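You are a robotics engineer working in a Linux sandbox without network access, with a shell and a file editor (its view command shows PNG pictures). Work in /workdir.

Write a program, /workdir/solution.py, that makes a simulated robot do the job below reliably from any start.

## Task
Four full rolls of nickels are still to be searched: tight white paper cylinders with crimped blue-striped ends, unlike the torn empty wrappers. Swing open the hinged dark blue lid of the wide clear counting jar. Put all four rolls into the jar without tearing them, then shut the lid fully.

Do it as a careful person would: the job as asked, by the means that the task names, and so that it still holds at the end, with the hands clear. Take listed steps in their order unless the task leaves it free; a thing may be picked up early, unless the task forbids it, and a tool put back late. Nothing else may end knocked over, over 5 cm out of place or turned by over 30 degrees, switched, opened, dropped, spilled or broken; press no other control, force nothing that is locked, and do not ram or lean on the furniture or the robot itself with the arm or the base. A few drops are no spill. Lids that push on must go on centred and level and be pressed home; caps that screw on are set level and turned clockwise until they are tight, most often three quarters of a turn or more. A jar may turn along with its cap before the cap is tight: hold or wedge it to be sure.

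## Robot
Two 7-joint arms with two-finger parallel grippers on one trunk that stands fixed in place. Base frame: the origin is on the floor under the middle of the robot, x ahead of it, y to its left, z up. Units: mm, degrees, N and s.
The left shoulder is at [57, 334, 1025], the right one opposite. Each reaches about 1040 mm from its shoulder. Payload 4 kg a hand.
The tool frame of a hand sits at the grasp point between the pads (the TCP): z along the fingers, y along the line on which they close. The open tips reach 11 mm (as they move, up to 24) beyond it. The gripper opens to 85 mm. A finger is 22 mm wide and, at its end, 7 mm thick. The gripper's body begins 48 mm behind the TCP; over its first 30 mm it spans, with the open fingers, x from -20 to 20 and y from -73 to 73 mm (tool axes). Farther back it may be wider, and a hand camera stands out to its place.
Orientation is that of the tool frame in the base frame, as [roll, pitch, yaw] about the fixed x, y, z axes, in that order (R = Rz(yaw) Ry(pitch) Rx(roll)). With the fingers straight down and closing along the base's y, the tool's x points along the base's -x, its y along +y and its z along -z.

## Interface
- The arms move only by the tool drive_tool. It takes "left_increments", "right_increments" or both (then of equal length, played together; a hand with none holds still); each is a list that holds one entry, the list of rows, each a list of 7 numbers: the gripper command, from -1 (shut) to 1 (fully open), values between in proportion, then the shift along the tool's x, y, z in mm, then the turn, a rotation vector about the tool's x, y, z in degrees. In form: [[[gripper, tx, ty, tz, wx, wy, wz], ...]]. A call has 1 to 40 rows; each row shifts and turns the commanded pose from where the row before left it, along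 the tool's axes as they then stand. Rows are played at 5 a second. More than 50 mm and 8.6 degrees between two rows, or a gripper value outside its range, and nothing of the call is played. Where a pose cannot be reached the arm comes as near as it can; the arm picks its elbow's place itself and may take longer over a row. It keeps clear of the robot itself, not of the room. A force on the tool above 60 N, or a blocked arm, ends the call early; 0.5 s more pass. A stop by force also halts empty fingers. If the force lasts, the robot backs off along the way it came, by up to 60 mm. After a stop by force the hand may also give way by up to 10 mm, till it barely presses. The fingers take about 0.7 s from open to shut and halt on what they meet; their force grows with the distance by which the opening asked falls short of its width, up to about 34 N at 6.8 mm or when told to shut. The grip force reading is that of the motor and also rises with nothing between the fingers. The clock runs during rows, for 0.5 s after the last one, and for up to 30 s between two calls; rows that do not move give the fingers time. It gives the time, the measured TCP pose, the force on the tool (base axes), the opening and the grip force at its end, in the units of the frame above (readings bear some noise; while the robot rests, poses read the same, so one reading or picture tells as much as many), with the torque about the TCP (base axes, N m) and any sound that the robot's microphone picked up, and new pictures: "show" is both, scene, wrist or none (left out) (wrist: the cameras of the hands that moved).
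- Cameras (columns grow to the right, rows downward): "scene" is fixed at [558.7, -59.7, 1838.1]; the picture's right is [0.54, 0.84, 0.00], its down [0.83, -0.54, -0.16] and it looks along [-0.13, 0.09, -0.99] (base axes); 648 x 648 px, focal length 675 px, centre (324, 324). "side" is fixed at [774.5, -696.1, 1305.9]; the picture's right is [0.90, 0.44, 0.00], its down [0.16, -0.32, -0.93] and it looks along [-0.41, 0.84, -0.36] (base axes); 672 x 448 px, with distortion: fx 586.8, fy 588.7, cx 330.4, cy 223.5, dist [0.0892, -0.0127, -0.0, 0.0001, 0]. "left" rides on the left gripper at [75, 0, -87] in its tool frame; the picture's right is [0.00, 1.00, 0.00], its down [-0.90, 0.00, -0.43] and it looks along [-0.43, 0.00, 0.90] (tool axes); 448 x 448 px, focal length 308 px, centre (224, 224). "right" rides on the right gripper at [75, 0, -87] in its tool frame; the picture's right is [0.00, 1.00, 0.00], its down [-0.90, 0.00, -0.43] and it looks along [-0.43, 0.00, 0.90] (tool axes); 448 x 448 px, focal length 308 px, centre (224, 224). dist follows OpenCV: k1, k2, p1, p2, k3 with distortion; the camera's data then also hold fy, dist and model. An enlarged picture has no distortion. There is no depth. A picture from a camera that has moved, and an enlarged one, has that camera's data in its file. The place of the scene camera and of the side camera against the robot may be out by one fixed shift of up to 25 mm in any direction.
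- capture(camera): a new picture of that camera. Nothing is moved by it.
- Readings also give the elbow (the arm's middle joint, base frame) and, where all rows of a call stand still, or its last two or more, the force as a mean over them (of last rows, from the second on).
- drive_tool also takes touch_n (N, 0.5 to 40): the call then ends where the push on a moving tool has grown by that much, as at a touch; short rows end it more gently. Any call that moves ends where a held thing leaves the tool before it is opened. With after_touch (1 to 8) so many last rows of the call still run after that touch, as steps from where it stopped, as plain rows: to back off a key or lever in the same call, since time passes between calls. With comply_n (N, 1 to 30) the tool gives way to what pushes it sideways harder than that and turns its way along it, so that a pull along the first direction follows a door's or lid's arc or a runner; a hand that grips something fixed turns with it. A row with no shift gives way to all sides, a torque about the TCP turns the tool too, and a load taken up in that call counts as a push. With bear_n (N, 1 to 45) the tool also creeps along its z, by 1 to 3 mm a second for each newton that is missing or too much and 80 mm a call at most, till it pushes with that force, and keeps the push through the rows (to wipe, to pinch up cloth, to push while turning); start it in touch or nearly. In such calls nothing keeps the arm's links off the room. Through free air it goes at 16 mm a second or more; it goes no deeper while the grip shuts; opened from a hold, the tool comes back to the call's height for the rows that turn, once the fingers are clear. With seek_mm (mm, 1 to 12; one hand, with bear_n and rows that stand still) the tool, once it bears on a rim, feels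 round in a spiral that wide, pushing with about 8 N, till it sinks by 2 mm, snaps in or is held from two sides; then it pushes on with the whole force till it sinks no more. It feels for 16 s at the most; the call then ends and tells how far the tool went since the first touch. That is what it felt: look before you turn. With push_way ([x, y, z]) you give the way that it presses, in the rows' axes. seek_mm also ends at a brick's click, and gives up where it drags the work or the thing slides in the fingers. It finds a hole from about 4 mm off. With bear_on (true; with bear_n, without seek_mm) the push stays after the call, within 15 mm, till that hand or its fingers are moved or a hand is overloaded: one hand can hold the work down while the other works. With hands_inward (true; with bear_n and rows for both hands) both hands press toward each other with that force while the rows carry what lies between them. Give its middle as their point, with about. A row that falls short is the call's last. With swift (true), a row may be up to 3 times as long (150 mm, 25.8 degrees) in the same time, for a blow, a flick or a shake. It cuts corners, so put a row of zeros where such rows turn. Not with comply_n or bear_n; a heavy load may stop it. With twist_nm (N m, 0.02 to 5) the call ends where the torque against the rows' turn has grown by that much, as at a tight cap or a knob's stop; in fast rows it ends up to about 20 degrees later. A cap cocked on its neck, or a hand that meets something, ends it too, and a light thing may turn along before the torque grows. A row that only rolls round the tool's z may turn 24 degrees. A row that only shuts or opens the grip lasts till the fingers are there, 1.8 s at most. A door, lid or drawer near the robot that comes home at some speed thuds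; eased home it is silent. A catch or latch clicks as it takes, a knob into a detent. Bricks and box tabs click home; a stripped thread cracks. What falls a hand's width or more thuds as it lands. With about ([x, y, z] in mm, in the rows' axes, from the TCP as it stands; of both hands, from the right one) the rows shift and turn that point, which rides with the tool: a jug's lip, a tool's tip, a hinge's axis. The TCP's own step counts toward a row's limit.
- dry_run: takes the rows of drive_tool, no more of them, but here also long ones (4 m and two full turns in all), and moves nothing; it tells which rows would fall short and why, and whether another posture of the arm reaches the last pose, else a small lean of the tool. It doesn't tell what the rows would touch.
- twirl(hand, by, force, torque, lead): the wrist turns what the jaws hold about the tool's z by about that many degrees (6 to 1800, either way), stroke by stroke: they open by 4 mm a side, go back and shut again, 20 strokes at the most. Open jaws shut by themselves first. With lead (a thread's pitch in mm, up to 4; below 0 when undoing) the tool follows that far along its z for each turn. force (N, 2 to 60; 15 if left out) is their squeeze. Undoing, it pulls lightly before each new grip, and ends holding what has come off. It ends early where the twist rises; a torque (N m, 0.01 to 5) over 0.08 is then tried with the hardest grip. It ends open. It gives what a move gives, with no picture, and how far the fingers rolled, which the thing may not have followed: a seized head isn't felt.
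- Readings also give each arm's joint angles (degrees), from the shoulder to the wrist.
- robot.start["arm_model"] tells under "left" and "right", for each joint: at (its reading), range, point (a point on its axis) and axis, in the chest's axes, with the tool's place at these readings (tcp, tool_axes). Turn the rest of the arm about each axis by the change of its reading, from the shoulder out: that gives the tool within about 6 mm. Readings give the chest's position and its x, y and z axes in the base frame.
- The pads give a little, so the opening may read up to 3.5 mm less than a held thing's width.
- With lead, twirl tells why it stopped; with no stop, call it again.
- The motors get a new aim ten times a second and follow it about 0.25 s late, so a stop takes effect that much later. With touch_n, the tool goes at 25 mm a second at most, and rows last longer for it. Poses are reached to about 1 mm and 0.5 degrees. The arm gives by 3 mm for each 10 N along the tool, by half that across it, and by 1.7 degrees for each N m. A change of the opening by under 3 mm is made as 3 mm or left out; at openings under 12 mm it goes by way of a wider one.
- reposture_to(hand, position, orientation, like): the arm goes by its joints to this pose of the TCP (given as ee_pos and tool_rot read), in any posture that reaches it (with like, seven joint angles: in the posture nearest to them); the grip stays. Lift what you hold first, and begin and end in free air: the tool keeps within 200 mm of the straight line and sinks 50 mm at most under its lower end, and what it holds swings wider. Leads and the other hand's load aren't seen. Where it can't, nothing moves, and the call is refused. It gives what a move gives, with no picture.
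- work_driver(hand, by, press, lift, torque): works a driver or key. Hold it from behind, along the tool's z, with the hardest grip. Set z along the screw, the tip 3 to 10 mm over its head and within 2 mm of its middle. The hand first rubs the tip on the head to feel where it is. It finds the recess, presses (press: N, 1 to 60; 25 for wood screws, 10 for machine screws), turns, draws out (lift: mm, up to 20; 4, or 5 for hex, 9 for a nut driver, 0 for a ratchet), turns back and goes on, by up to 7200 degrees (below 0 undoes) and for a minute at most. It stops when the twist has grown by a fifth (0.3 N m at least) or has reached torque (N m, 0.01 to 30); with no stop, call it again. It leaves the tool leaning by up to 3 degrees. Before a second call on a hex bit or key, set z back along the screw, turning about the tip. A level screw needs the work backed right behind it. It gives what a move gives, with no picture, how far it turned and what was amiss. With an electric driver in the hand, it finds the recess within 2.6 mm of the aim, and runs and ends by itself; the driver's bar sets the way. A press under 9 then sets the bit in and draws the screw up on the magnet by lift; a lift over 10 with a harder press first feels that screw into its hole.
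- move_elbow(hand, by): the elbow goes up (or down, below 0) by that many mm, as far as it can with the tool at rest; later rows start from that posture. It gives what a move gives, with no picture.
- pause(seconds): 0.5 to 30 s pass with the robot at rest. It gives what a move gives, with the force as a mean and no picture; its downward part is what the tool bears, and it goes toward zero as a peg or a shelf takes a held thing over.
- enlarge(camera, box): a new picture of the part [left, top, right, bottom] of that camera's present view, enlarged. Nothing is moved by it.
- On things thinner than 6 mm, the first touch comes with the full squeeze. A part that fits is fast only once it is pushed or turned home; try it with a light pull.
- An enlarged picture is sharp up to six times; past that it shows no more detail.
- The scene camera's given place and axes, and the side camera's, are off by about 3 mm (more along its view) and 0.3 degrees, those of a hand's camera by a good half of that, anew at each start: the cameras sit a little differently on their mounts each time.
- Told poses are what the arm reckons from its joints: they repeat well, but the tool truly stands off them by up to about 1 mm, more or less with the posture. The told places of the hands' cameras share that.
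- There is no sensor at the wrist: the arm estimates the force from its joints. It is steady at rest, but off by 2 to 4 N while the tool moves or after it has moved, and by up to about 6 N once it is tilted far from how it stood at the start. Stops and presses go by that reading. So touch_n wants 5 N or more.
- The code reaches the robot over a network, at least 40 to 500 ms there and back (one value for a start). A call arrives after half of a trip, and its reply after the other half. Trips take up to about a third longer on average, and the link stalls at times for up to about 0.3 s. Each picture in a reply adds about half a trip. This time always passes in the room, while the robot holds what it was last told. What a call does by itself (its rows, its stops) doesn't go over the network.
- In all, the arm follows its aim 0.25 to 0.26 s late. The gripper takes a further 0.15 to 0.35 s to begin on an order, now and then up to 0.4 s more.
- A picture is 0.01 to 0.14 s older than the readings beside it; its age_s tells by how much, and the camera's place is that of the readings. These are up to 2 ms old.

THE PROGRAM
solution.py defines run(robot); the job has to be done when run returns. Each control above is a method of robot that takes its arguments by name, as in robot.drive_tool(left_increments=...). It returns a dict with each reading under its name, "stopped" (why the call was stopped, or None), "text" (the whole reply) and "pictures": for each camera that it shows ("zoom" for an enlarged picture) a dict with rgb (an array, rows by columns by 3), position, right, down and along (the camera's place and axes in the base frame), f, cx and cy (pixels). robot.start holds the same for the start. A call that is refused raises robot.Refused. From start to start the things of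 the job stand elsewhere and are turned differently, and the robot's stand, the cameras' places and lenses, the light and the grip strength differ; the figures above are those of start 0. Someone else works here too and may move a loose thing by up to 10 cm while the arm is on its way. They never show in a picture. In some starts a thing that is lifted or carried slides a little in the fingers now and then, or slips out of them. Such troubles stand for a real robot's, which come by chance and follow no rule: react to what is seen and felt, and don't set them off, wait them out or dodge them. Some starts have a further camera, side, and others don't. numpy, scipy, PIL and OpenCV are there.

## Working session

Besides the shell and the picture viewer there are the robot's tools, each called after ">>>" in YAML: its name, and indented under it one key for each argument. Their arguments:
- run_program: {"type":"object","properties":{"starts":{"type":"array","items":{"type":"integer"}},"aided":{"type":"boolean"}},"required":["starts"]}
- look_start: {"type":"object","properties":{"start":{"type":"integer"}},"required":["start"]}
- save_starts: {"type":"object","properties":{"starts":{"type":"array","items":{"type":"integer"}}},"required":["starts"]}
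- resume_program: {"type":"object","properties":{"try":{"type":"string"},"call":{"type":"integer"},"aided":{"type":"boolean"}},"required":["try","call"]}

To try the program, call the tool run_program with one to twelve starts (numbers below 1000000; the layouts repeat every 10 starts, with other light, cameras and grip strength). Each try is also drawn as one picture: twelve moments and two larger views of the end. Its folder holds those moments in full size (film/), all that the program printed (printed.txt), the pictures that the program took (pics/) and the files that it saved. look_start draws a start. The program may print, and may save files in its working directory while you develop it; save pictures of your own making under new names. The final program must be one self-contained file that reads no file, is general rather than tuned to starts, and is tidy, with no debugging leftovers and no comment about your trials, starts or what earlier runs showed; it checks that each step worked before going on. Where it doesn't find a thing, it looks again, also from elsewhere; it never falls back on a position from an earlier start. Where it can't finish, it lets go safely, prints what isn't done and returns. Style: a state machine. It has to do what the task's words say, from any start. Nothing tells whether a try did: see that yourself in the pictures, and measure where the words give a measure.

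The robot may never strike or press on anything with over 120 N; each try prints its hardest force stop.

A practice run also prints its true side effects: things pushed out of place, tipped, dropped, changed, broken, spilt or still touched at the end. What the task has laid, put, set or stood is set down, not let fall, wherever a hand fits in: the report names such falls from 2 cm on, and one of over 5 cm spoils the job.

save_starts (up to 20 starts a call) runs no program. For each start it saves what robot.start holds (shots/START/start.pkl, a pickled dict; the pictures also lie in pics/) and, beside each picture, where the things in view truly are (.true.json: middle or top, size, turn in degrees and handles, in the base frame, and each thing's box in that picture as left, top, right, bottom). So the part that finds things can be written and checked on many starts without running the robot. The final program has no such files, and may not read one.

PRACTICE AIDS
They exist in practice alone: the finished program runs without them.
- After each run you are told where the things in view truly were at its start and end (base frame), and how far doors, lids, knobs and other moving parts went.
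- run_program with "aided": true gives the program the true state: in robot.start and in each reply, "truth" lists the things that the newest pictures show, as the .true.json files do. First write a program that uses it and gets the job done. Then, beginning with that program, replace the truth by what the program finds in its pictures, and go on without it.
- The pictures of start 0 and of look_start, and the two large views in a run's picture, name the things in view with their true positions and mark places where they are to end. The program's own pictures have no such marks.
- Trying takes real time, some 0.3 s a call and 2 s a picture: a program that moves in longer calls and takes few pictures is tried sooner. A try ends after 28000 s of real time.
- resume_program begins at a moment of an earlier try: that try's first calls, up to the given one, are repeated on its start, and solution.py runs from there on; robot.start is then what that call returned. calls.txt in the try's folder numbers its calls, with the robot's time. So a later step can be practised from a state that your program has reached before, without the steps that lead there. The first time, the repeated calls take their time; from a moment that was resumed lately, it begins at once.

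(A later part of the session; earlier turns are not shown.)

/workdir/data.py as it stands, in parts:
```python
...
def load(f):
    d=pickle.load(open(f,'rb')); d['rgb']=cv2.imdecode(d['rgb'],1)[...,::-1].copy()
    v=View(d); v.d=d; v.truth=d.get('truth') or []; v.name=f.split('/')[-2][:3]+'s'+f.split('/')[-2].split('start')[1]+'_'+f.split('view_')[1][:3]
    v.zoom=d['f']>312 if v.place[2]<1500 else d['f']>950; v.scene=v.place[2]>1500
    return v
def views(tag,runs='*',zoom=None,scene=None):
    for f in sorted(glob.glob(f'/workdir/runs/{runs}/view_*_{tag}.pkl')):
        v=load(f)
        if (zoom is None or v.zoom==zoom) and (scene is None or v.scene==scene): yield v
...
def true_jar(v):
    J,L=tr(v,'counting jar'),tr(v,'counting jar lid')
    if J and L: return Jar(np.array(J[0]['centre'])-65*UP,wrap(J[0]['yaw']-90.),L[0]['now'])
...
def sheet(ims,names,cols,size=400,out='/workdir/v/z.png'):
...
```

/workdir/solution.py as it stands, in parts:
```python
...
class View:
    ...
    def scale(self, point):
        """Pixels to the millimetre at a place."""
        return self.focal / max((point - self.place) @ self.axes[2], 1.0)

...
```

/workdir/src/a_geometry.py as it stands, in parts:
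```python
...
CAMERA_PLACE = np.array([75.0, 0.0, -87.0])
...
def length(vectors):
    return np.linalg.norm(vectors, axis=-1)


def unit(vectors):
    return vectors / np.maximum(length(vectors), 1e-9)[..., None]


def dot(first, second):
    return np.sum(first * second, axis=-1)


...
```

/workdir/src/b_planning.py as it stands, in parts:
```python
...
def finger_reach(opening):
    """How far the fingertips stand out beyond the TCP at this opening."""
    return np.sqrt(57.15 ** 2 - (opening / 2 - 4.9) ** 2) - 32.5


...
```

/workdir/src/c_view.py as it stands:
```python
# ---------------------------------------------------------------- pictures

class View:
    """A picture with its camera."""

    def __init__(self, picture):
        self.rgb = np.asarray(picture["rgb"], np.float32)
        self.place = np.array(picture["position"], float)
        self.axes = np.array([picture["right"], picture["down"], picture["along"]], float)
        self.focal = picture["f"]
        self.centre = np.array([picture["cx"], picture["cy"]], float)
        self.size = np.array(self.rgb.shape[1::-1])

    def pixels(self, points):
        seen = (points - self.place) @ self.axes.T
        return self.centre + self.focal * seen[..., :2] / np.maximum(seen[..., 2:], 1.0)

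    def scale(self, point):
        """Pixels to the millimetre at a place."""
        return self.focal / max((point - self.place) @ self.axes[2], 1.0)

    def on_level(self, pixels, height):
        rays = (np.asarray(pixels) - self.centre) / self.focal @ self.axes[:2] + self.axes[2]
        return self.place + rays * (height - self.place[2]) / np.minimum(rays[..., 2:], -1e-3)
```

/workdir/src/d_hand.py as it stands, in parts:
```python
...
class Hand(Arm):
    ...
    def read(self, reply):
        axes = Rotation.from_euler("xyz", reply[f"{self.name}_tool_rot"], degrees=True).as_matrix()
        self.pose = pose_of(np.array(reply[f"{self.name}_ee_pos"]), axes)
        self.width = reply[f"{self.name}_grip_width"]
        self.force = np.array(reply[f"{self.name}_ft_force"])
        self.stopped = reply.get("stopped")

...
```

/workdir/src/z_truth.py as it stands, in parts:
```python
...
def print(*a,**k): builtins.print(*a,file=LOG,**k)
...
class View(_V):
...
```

```bash
cd /workdir && cat src/z_truth.py data.py && ls . runs runs/011_start1 | head -120
```

```text
import pickle,builtins
LOG=open('log.txt','w',buffering=1)
def print(*a,**k): builtins.print(*a,file=LOG,**k)
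class Proxy:
    def __init__(s, r): s.r=r; s.start=r.start; s.Refused=r.Refused; s.n=0
    def __getattr__(s, k):
        f=getattr(s.r,k)
        def g(**a):
            r=f(**a); s.n+=1
            for p in r.get('pictures',{}).values(): p['truth']=r.get('truth'); p['call']=s.n
            if 'heard' in r['text']: print('   HEARD', s.n, r['text'][r['text'].find('heard'):][:60].split('\n')[0])
            if r.get('stopped'): print('   STOP', s.n, r['stopped'])
            return r
        return g
_V=View
class View(_V):
    def __init__(s,p):
        super().__init__(p); s.truth=p.get('truth') or []
        import inspect
        tag=[f.function for f in inspect.stack()[1:6] if f.function not in('capture','close_up','look_at')][0]
        h=JOB.hand
        pickle.dump(dict(p,rgb=cv2.imencode('.png',np.asarray(p['rgb'])[...,::-1])[1],tag=tag,hand=h.name,pose=h.pose,width=h.width,held=None if h.held is None else (h.held.middle,h.held.axis)),open('view_%03d_%s.pkl'%(p['call'],tag),'wb'))
def tr(v,n): return [t for t in v.truth if t['name']==n]
def spot_jar(v,guess=None):
    J,L=tr(v,'counting jar'),tr(v,'counting jar lid')
    if not J: print('   no truth for jar'); return guess
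    j=Jar(np.array(J[0]['centre'])-65*UP,J[0]['yaw']-90.,L[0]['now'] if L else guess.lid)
    print('   jar',j.foot,j.heading,j.lid,J[0]['tilt']); return j
fit_jar=fit_rim=spot_jar
def spot_rolls(v,table=None):
    out=[]
    for t in tr(v,'nickel roll'):
        c=np.array(t['centre'],float)
        if t['tilt']<30 or t['tilt']>150: a=UP
        else:
            E=[np.array(e['centre'])-c for e in tr(v,'crimped wrapper end') if abs(length(np.array(e['centre'])-c)-32.5)<3]
            a=unit(E[0]*[1,1,0]) if E else direction(t['yaw']+90.)
        out.append(Roll(c,a))
    return out
def fit_roll(v,r):
    R=spot_rolls(v)
    return min(R,key=lambda q:apart(q.middle,r.middle)) if R else None
def rolls_inside(v,jar):
    print('   inside',[(t['centre'],t['tilt']) for t in tr(v,'nickel roll') if apart(t['centre'],jar.foot)<55])
    return [r for r in spot_rolls(v) if apart(r.middle,jar.foot)<55]
def fit_held(v,h):
    c=h.carried(); T=tr(v,'nickel roll')
    if T:
        t=min(T,key=lambda t:length(t['centre']-c.middle))
        print('   held off',((t['centre']-c.middle)@axes_of(h.pose)).round(1),'tilt',t['tilt'],round(np.degrees(np.arccos(min(c.axis[2],1)))),'w',h.width)
def run(robot):
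    global JOB
    JOB=Job(Proxy(robot)); JOB.run()
import pickle,glob,time,sys,os
exec(open('/workdir/src/a_geometry.py').read()+open('/workdir/src/b_planning.py').read()+open('/workdir/src/c_view.py').read())
np.set_printoptions(suppress=True,precision=1,linewidth=200)
def load(f):
    d=pickle.load(open(f,'rb')); d['rgb']=cv2.imdecode(d['rgb'],1)[...,::-1].copy()
    v=View(d); v.d=d; v.truth=d.get('truth') or []; v.name=f.split('/')[-2][:3]+'s'+f.split('/')[-2].split('start')[1]+'_'+f.split('view_')[1][:3]
    v.zoom=d['f']>312 if v.place[2]<1500 else d['f']>950; v.scene=v.place[2]>1500
    return v
def views(tag,runs='*',zoom=None,scene=None):
    for f in sorted(glob.glob(f'/workdir/runs/{runs}/view_*_{tag}.pkl')):
        v=load(f)
        if (zoom is None or v.zoom==zoom) and (scene is None or v.scene==scene): yield v
def tr(v,n): return [t for t in v.truth if t['name']==n]
def true_jar(v):
    J,L=tr(v,'counting jar'),tr(v,'counting jar lid')
    if J and L: return Jar(np.array(J[0]['centre'])-65*UP,wrap(J[0]['yaw']-90.),L[0]['now'])
def true_rolls(v):
    out=[]
    for t in tr(v,'nickel roll'):
        c=np.array(t['centre'],float)
        E=[np.array(e['centre'])-c for e in tr(v,'crimped wrapper end') if abs(length(np.array(e['centre'])-c)-32.5)<2]
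        if t['tilt']<4 or t['tilt']>176: a=UP
        elif abs(t['tilt']-90)<4: a=direction(t['yaw']+90.) if not E or abs(unit(E[0])@direction(t['yaw']+90.))>.99 else unit(E[0]*[1,1,0])
        else: a=unit(E[0]) if E else UP
        out.append(Roll(c,a))
    return out
def sheet(ims,names,cols,size=400,out='/workdir/v/z.png'):
    rows=(len(ims)+cols-1)//cols; m=np.zeros((rows*size,cols*size,3),np.uint8)
    for k,(i,n) in enumerate(zip(ims,names)):
        i=np.clip(i,0,255).astype(np.uint8)
        if i.ndim==2: i=np.dstack([i]*3)
        s=size/max(i.shape[:2]); i=cv2.resize(i,None,fx=s,fy=s,interpolation=cv2.INTER_AREA if s<1 else cv2.INTER_CUBIC)[:size,:size]
        y,x=k//cols*size,k%cols*size; m[y:y+i.shape[0],x:x+i.shape[1]]=i[...,::-1]
        cv2.putText(m,str(n),(x+3,y+14),0,.5,(0,255,0),1)
    cv2.imwrite(out,m)
.:
base.py
data.py
e1.py
e2.py
e3.py
e4.py
e5.py
log.txt
mon.py
mont.py
pics
rect.py
rect2.py
rect3.py
runs
shots
solution.py
src
start0
summ.py
t_depth.py
t_plan.py
t_plan2.py
v

runs:
002_start0
002_start2
003_start2
004_start0
005_start0
006_start0
007_start0
008_start0
009_start0
010_start0
011_start1
011_start2
011_start3
011_start4
011_start5
011_start6
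011_start7
011_start8
011_start9
012_start3
013_start0
013_start1
013_start2
013_start3
013_start4
013_start5
013_start6
013_start7
013_start8
013_start9

runs/011_start1:
calls.txt
film
film.png
pics
printed.txt
solution.py
view_005_find_things.pkl
view_006_find_things.pkl
view_007_find_things.pkl
view_008_find_things.pkl
view_009_find_things.pkl
view_010_find_things.pkl
view_013_find_things.pkl
view_015_inspect_jar.pkl
view_016_inspect_jar.pkl
view_018_open_lid.pkl
view_044_inspect_jar.pkl
view_045_inspect_jar.pkl
view_048_take_roll.pkl
view_049_take_roll.pkl
view_053_take_roll.pkl
view_055_take_roll.pkl
view_058_put_in_jar.pkl
view_060_put_in_jar.pkl
view_064_inspect_jar.pkl
view_065_inspect_jar.pkl
view_068_take_roll.pkl
view_069_take_roll.pkl
view_073_take_roll.pkl
view_075_take_roll.pkl
view_079_put_in_jar.pkl
view_081_put_in_jar.pkl
view_085_inspect_jar.pkl
view_086_inspect_jar.pkl
view_089_take_roll.pkl
view_090_take_roll.pkl
view_094_take_roll.pkl
view_096_take_roll.pkl
view_100_stand_up.pkl
view_105_stand_up.pkl
view_108_take_roll.pkl
view_109_take_roll.pkl
view_113_take_roll.pkl
view_115_take_roll.pkl
view_118_put_in_jar.pkl
view_120_put_in_jar.pkl
view_124_inspect_jar.pkl
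view_125_inspect_jar.pkl
view_128_take_roll.pkl
view_129_take_roll.pkl
view_133_take_roll.pkl
view_135_take_roll.pkl
view_138_stand_up.pkl
view_143_stand_up.pkl
view_145_take_roll.pkl
view_146_take_roll.pkl
view_151_take_roll.pkl
view_153_take_roll.pkl
view_156_put_in_jar.pkl
view_158_put_in_jar.pkl
view_163_inspect_jar.pkl
```

View /workdir/start0/pics/000_scene.png

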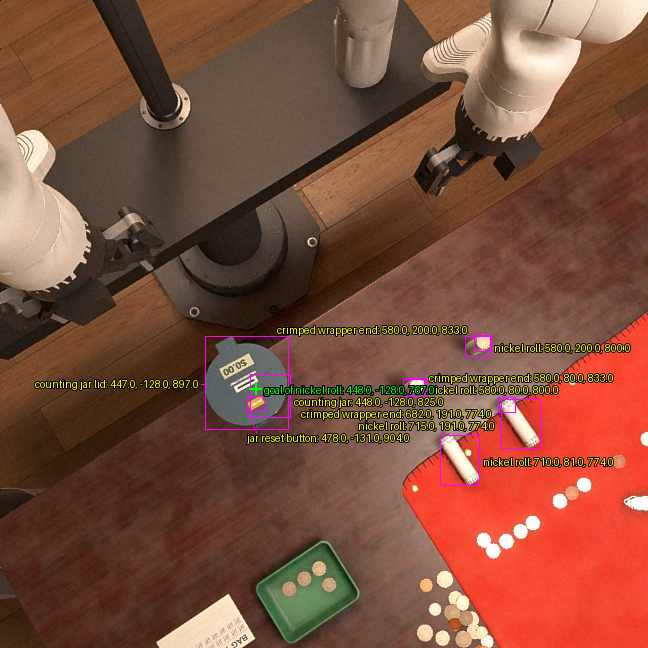

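```bash
cd /workdir && cat > t1.py <<'E'
exec(open('data.py').read())
V=[v for v in views('find_things',scene=True,zoom=False)]
print(len(V),[v.name for v in V])
V=[v for v in V if v.name[:3] in('010','011')]
sheet([v.rgb for v in V[:6]],[v.name for v in V],3,648)
for v in V: print(v.name,v.place,v.focal,v.axes[2])
E
python t1.py
```

```text
20 ['010s0_005', '011s1_005', '011s2_005', '011s3_005', '011s4_005', '011s5_005', '011s6_005', '011s7_005', '011s8_005', '011s9_005', '013s0_005', '013s1_005', '013s2_005', '013s3_005', '013s4_005', '013s5_005', '013s6_005', '013s7_005', '013s8_005', '013s9_005']
010s0_005 [ 558.7  -59.7 1838.1] 674.9 [-0.1  0.1 -1. ]
011s1_005 [ 507.5  -20.9 1807. ] 687.8 [-0.1 -0.  -1. ]
011s2_005 [ 678.8 -246.9 1768.8] 719.8 [-0.3  0.2 -0.9]
011s3_005 [ 489.9  176.1 1766.5] 799.5 [-0.1 -0.3 -1. ]
011s4_005 [ 576.8  -99.9 1807.1] 762.8 [-0.2  0.  -1. ]
011s5_005 [ 470.3  -75.5 1787.3] 716.5 [-0.   0.1 -1. ]
011s6_005 [ 616.9 -294.  1731. ] 792.2 [-0.1  0.3 -0.9]
011s7_005 [ 603.   -18.8 1780.4] 793.8 [-0.2  0.  -1. ]
011s8_005 [ 602.9  207.9 1741.4] 731.3 [-0.2 -0.3 -0.9]
011s9_005 [ 595.6  -53.4 1769.5] 787.7 [-0.2  0.2 -1. ]
```

View /workdir/v/z.png

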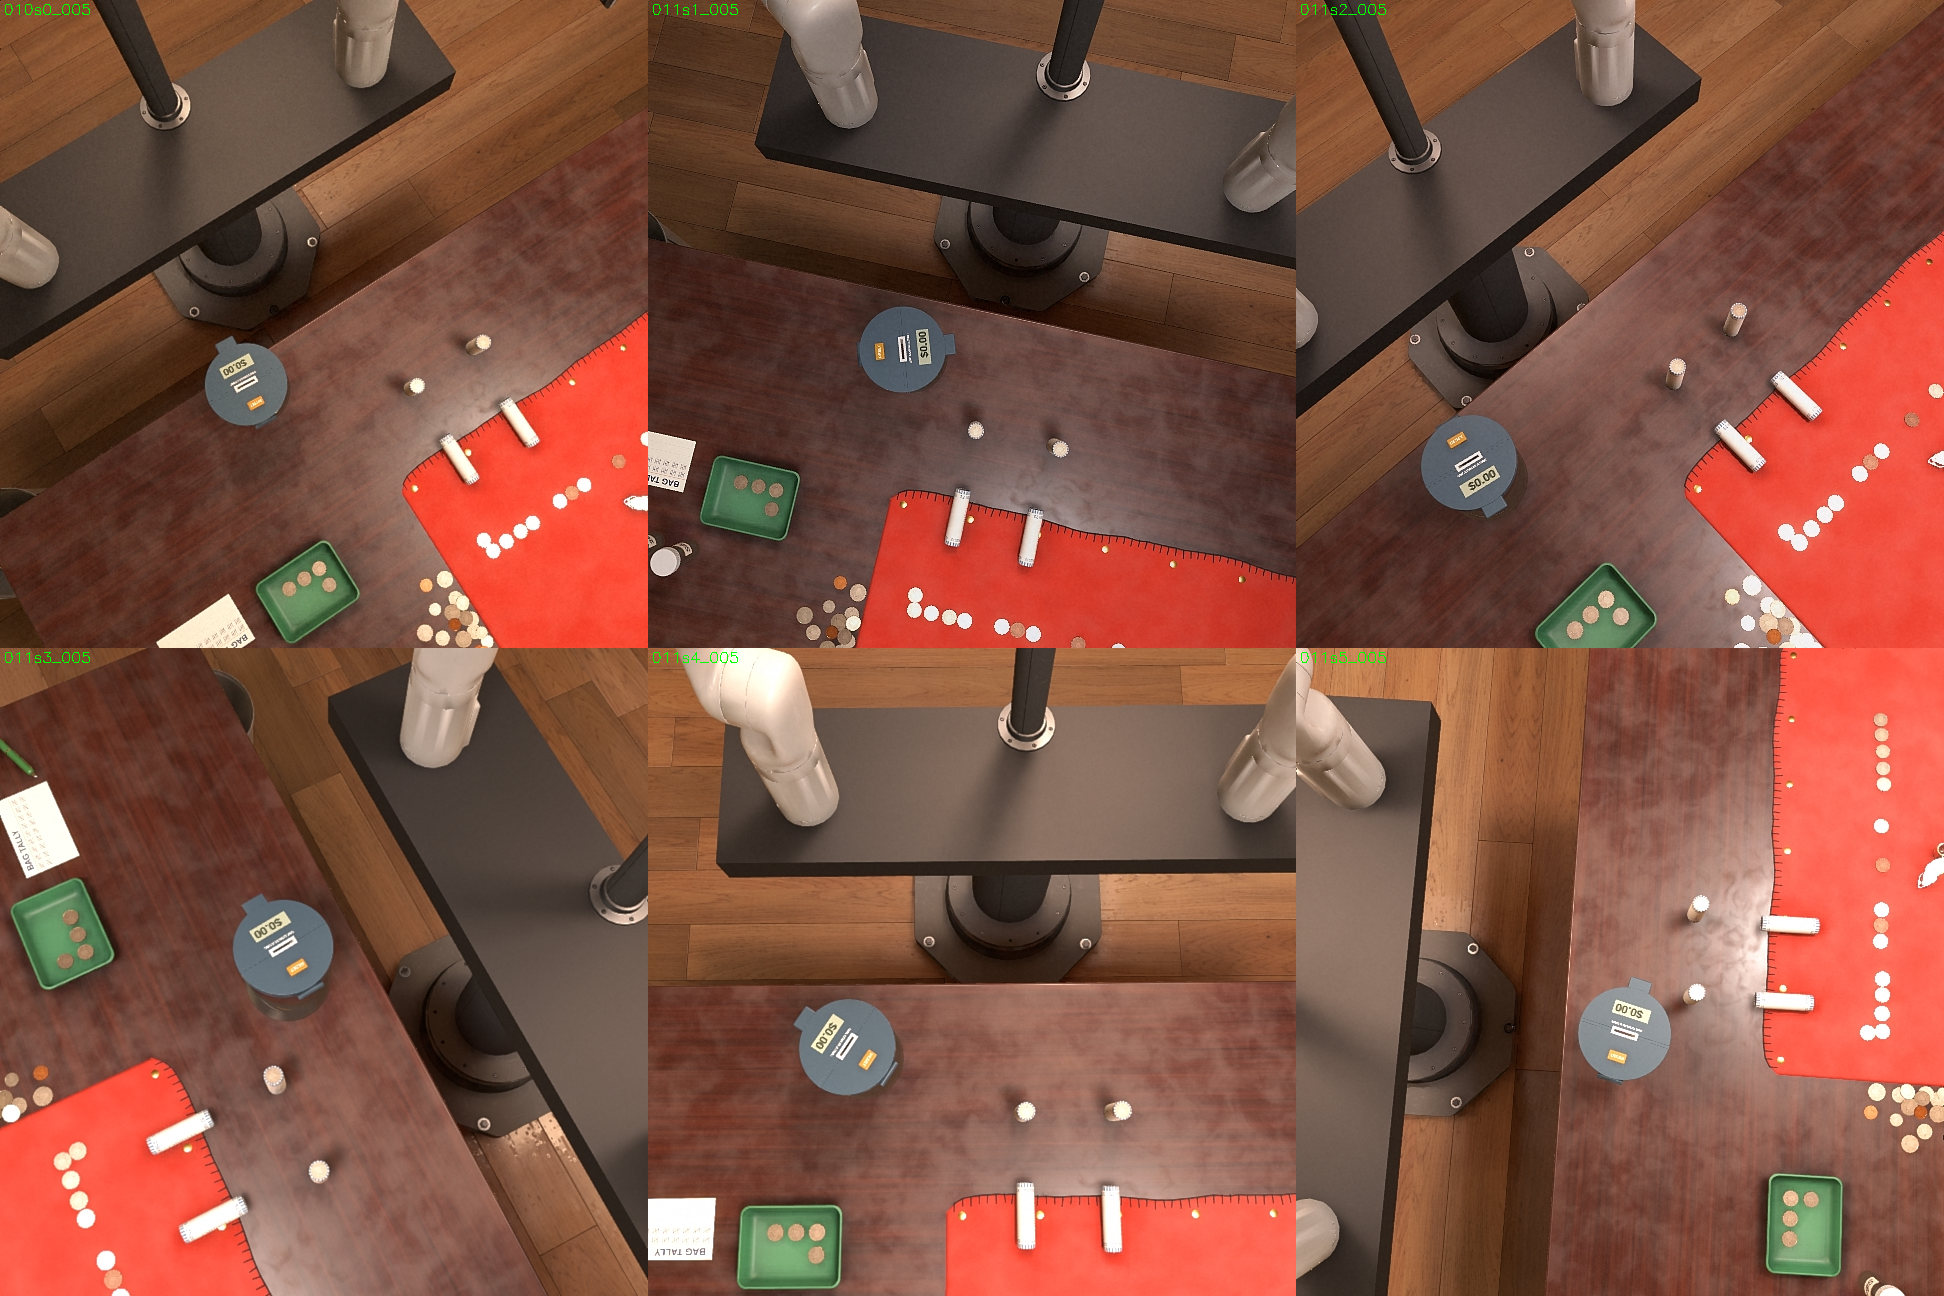

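```bash
cd /workdir && cat > t1.py <<'E'
exec(open('data.py').read())
ims=[];names=[]
for s in (0,1,2,5):
    st=pickle.load(open(f'shots/{s}/start.pkl','rb'))
    for h in ('left','right'):
        v=View(st['pictures'][h])
        ax=Rotation.from_euler('xyz',st[h+'_tool_rot'],degrees=True).as_matrix(); p=np.array(st[h+'_ee_pos'])
        if s<2: print(s,h,v.focal,v.centre,((v.place-p)@ax).round(2),st[h+'_grip_width'],st['chest position'])
        im=np.ascontiguousarray(cv2.resize(255*(v.rgb/255)**.6,None,fx=2,fy=2,interpolation=cv2.INTER_CUBIC).clip(0,255).astype(np.uint8))
        w=st[h+'_grip_width']/2; t=finger_reach(2*w)
        for sd in (-1,1):
          for x in (-11,11):
            for y in (w,w+7):
              for z in (t,t-37.5):
                u=v.pixels(p+ax@[x,sd*y,z])*2
                cv2.circle(im,tuple(u.round().astype(int).tolist()),2,(0,255,0),-1)
        ims.append(im[400:]); names.append(f'{s}{h}')
m=np.vstack([np.hstack(ims[i:i+2]) for i in range(0,8,2)])
cv2.imwrite('v/z.png',m[...,::-1])
print([ (np.round(pickle.load(open(f'shots/{s}/start.pkl','rb'))['chest position'][2])) for s in range(20)])
E
python t1.py
```

```text
0 left 307.8 [224. 224.] [ 75.7   0.  -86.9] 85.2 [0.0, 0.0, 1024.9]
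0 right 307.8 [224. 224.] [ 75.2   0.7 -87.6] 85.2 [0.0, 0.0, 1024.9]
1 left 307.8 [224. 224.] [ 75.4   0.3 -86.9] 85.2 [-0.0, 0.2, 1025.0]
1 right 307.8 [224. 224.] [ 74.3   0.5 -87.1] 85.2 [-0.0, 0.2, 1025.0]
[np.float64(1025.0), np.float64(1025.0), np.float64(1025.0), np.float64(1025.0), np.float64(1025.0), np.float64(1025.0), np.float64(1025.0), np.float64(1025.0), np.float64(1025.0), np.float64(1025.0), np.float64(1025.0), np.float64(1025.0), np.float64(1025.0), np.float64(1025.0), np.float64(1025.0), np.float64(1025.0), np.float64(1025.0), np.float64(1025.0), np.float64(1025.0), np.float64(1025.0)]
```

View /workdir/v/z.png

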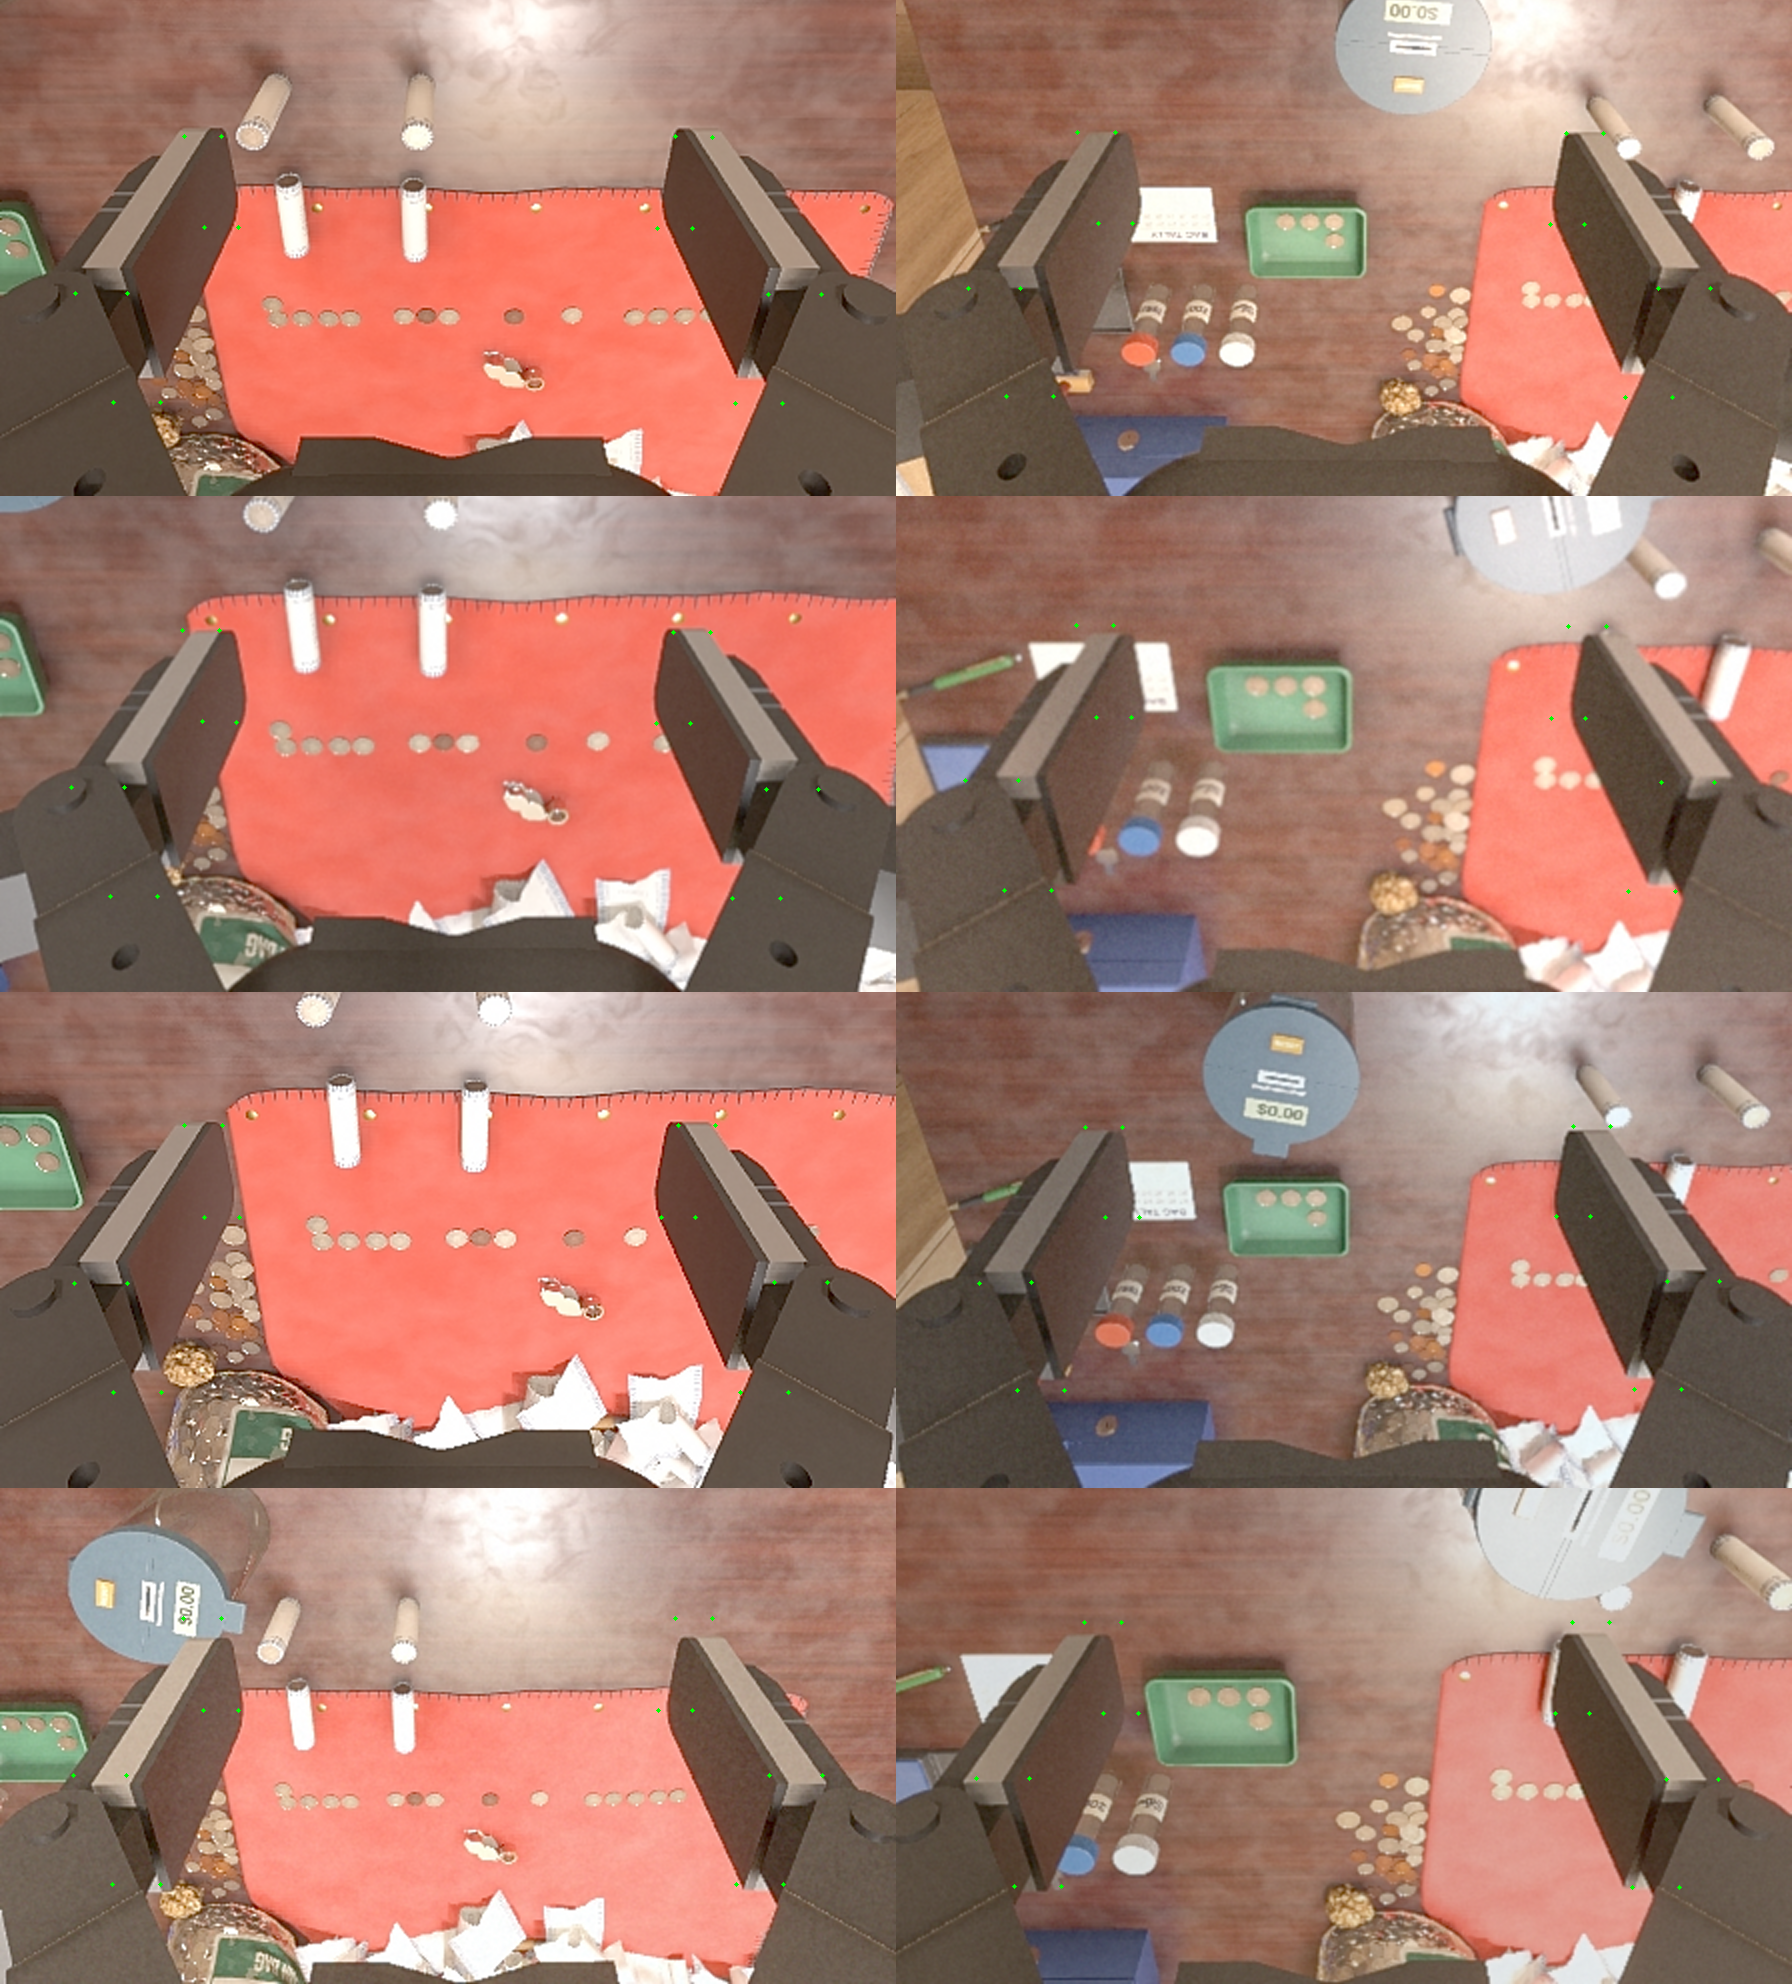

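```bash
cd /workdir && cat > t1.py <<'E'
exec(open('data.py').read())
V=[v for v in views('inspect_jar',runs='01[01]*',zoom=True) if true_jar(v) and true_jar(v).lid>50]
print(len(V))
seen={}
for v in V: seen.setdefault(v.name[:5],[]).append(v)
V=[l[min(i%4,len(l)-1)] for i,l in enumerate(seen.values())][:8]
ims=[];names=[]
for v in V:
    ims.append(255*(v.rgb/255)**.7); names.append(v.name)
for v in V:
    L=np.log(cv2.GaussianBlur(v.rgb,(0,0),1.0)+8)
    c=(L[...,1]+L[...,2])/2-L[...,0]
    ims.append(128+(c-np.median(c))*400); names.append(v.name)
sheet(ims,names,4,448)
E
python t1.py
```

```text
50
```

View /workdir/v/z.png

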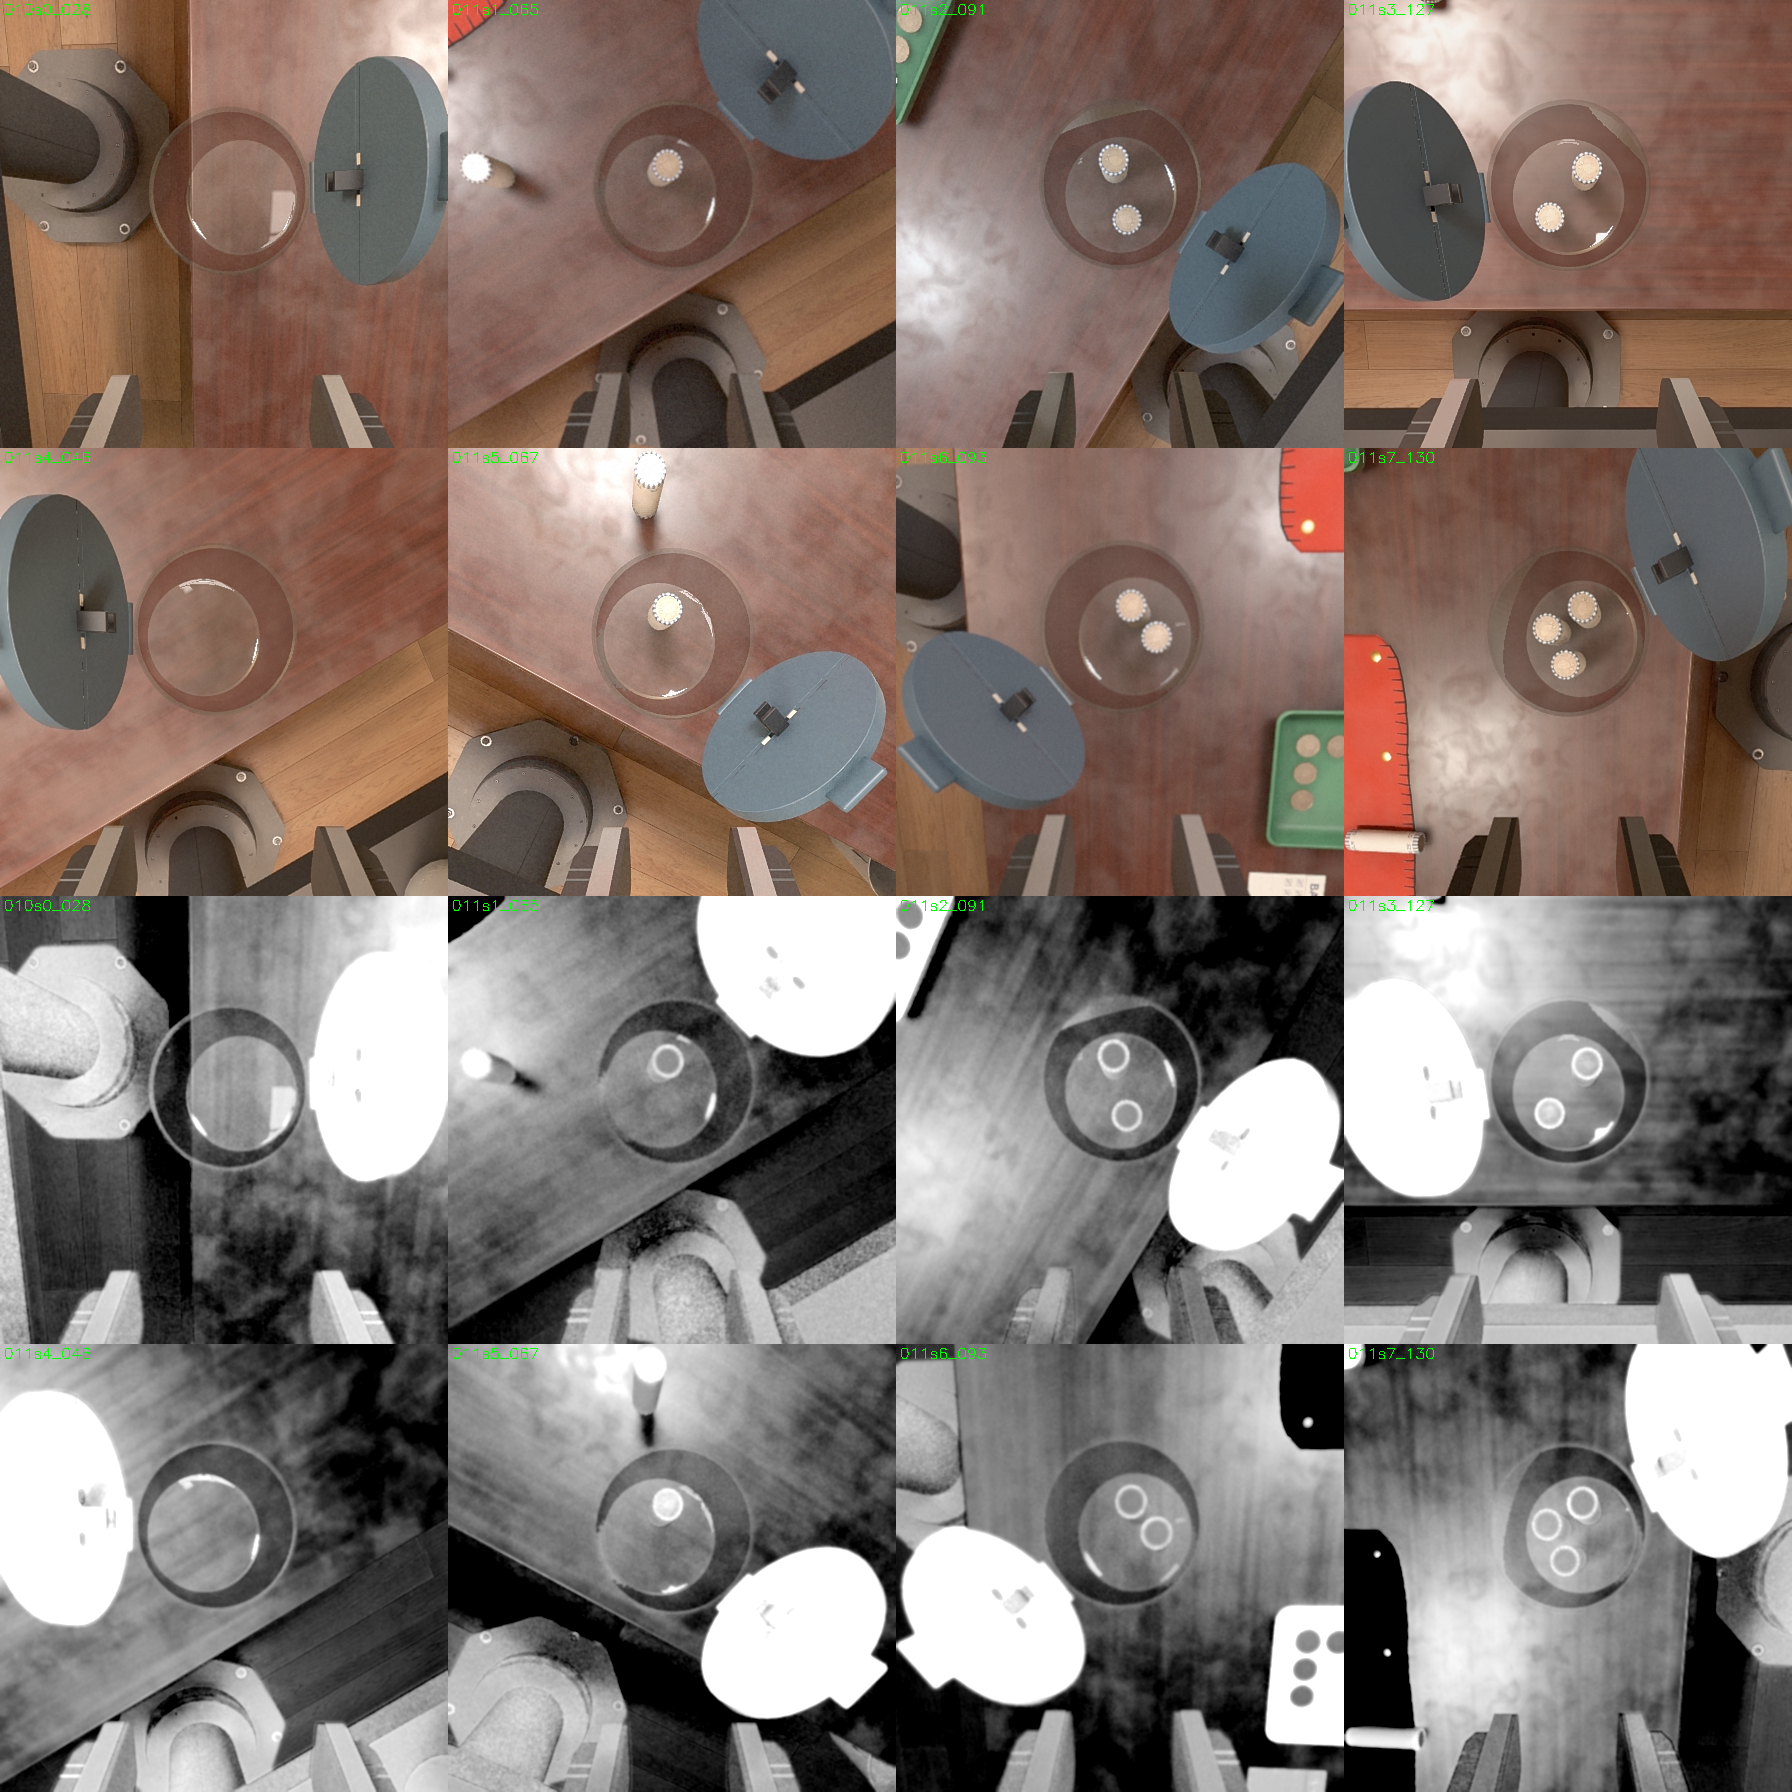

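```bash
cd /workdir && cat > src/c_view.py <<'E'
# ---------------------------------------------------------------- pictures

class View:
    """A picture with its camera, which truly sits `offset` (in its own axes) off its told place."""

    def __init__(self, picture, offset=np.zeros(3)):
        self.rgb = np.asarray(picture["rgb"], np.float32)
        self.axes = np.array([picture["right"], picture["down"], picture["along"]], float)
        self.place = np.array(picture["position"], float) + offset @ self.axes
        self.focal = picture["f"]
        self.centre = np.array([picture["cx"], picture["cy"]], float)
        self.size = np.array(self.rgb.shape[1::-1])
        self.logs = np.log(cv2.GaussianBlur(self.rgb, (0, 0), 0.8) + 8.0)
        red, green, blue = np.moveaxis(self.logs, -1, 0)
        self.coolness = np.minimum((green + blue) / 2, 2 * blue - green + 0.2) - red

    def pixels(self, points):
        seen = (points - self.place) @ self.axes.T
        return self.centre + self.focal * seen[..., :2] / np.maximum(seen[..., 2:], 1.0)

    def scale(self, point):
        """Pixels to the millimetre at a place."""
        return self.focal / max((point - self.place) @ self.axes[2], 1.0)

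    def on_level(self, pixels, height):
        rays = (np.asarray(pixels) - self.centre) / self.focal @ self.axes[:2] + self.axes[2]
        return self.place + rays * (height - self.place[2]) / np.minimum(rays[..., 2:], -1e-3)

    def sample(self, image, points):
        """An image's values at these places; NaN outside the picture."""
        pixels = (self.pixels(points) - 0.5).astype(np.float32).reshape(-1, points.shape[-2], 2)
        values = cv2.remap(image, pixels, None, cv2.INTER_LINEAR, borderValue=[np.nan] * 4)
        return values.reshape(points.shape[:-1] + image.shape[2:])

    def steps(self, image, points, tangents, outward, gap):
        """By how much an image is higher just inside than just outside the edges at these points."""
        normals = unit(np.cross(tangents, points - self.place))
        normals *= gap * np.sign(dot(normals, outward))[..., None]
        return self.sample(image, points - normals) - self.sample(image, points + normals)


def refine(score, guess, spread, rounds=12):
    """Climb a score by a random search that narrows; the score is told how wide it still is."""
    random = np.random.default_rng(0)
    moves = np.diag(spread) if np.ndim(spread) == 1 else np.array(spread, float)
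    for width in np.geomspace(1.0, 0.05, rounds):
        tries = guess + random.normal(size=(200, len(moves))) @ moves
        best = tries[np.argsort(-score(tries, width))[:25]]
        guess, moves = best.mean(0), (best - guess) / np.sqrt(len(best))
    return guess


def evidence(contrasts, noise):
    """The mean of many contrasts, of which none counts for much alone."""
    return np.arcsinh(np.nan_to_num(contrasts) / noise).mean(-1)


def edges(*lines):
    """Points, tangents and outward directions along lines given as (start, end, outward, count)."""
    rows = [(point, unit(np.subtract(end, start, dtype=float)), outward)
            for start, end, outward, count in lines for point in np.linspace(start, end, count)]
    return np.array(rows, float).transpose(1, 0, 2)

E
cat > t1.py <<'E'
exec(open('data.py').read())
def finger_edges(w):
    tip=finger_reach(2*w); L=[]
    for s in (-1,1):
        L+=[((-11,s*w,tip-30),(-11,s*w,tip-4),(-1,0,0),14),((-7,s*w,tip),(7,s*w,tip),(0,0,1),10),
            ((11,s*(w+2),tip),(11,s*(w+6),tip),(0,0,1),6),((11,s*(w+1),tip-33),(11,s*(w+1),tip-4),(0,-s,0),12)]
    return edges(*L)
acc=[];offs=[]
for s in range(20):
    st=pickle.load(open(f'shots/{s}/start.pkl','rb'))
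    for h in ('left','right'):
        v=View(st['pictures'][h])
        ax=Rotation.from_euler('xyz',st[h+'_tool_rot'],degrees=True).as_matrix(); p=np.array(st[h+'_ee_pos'])
        P,T,O=finger_edges(st[h+'_grip_width']/2)@ax.T; P=P+p
        def score(t,width):
            return evidence(length(v.steps(v.logs,P-(t@v.axes)[:,None],T,O,max(2.5*width,0.45))),0.15)
        t0=time.time(); o=refine(score,np.zeros(3),[2.5,2.5,3.5]); 
        offs.append(o); print(s,h,o.round(2),score(o[None],0).round(2),round(time.time()-t0,2),end=' | ' if h=='left' else '\n')
        # canonical view of the fingers
        v2=View(st['pictures'][h],o)
        u,w=np.meshgrid(np.arange(-.62,-.28,.0005),np.arange(.05,.58,.0005))
        cam=p+ax@CAMERA_PLACE
        rays=u[...,None]*v.axes[0]+w[...,None]*v.axes[1]+v.axes[2]
        im=[]
        for sd in(1,-1):
            r=(rays@ax)*[1,sd,1]@ax.T
            k=((-sd*42.6-0)/(r@ax[:,1]))
            im.append(v2.sample(v.rgb,cam+r*k[...,None]))
        acc.append(np.hstack([im[0],im[1][:,::-1]]))
print(np.mean(offs,0).round(2),np.std(offs,0))
m=np.nanmedian(acc,0); im=np.ascontiguousarray((255*(m/255)**.6).clip(0,255).astype(np.uint8))
for q in finger_edges(42.6)[0]:
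    if q[1]<0:
        c=(q-CAMERA_PLACE)@(v.axes@ax).T
        cv2.circle(im,(int((c[0]/c[2]+.62)/.0005),int((c[1]/c[2]-.05)/.0005)),2,(0,255,0),-1)
cv2.imwrite('v/z.png',im[...,::-1])
E
python t1.py
```

```text
bash:  2762 Killed                     python t1.py
```

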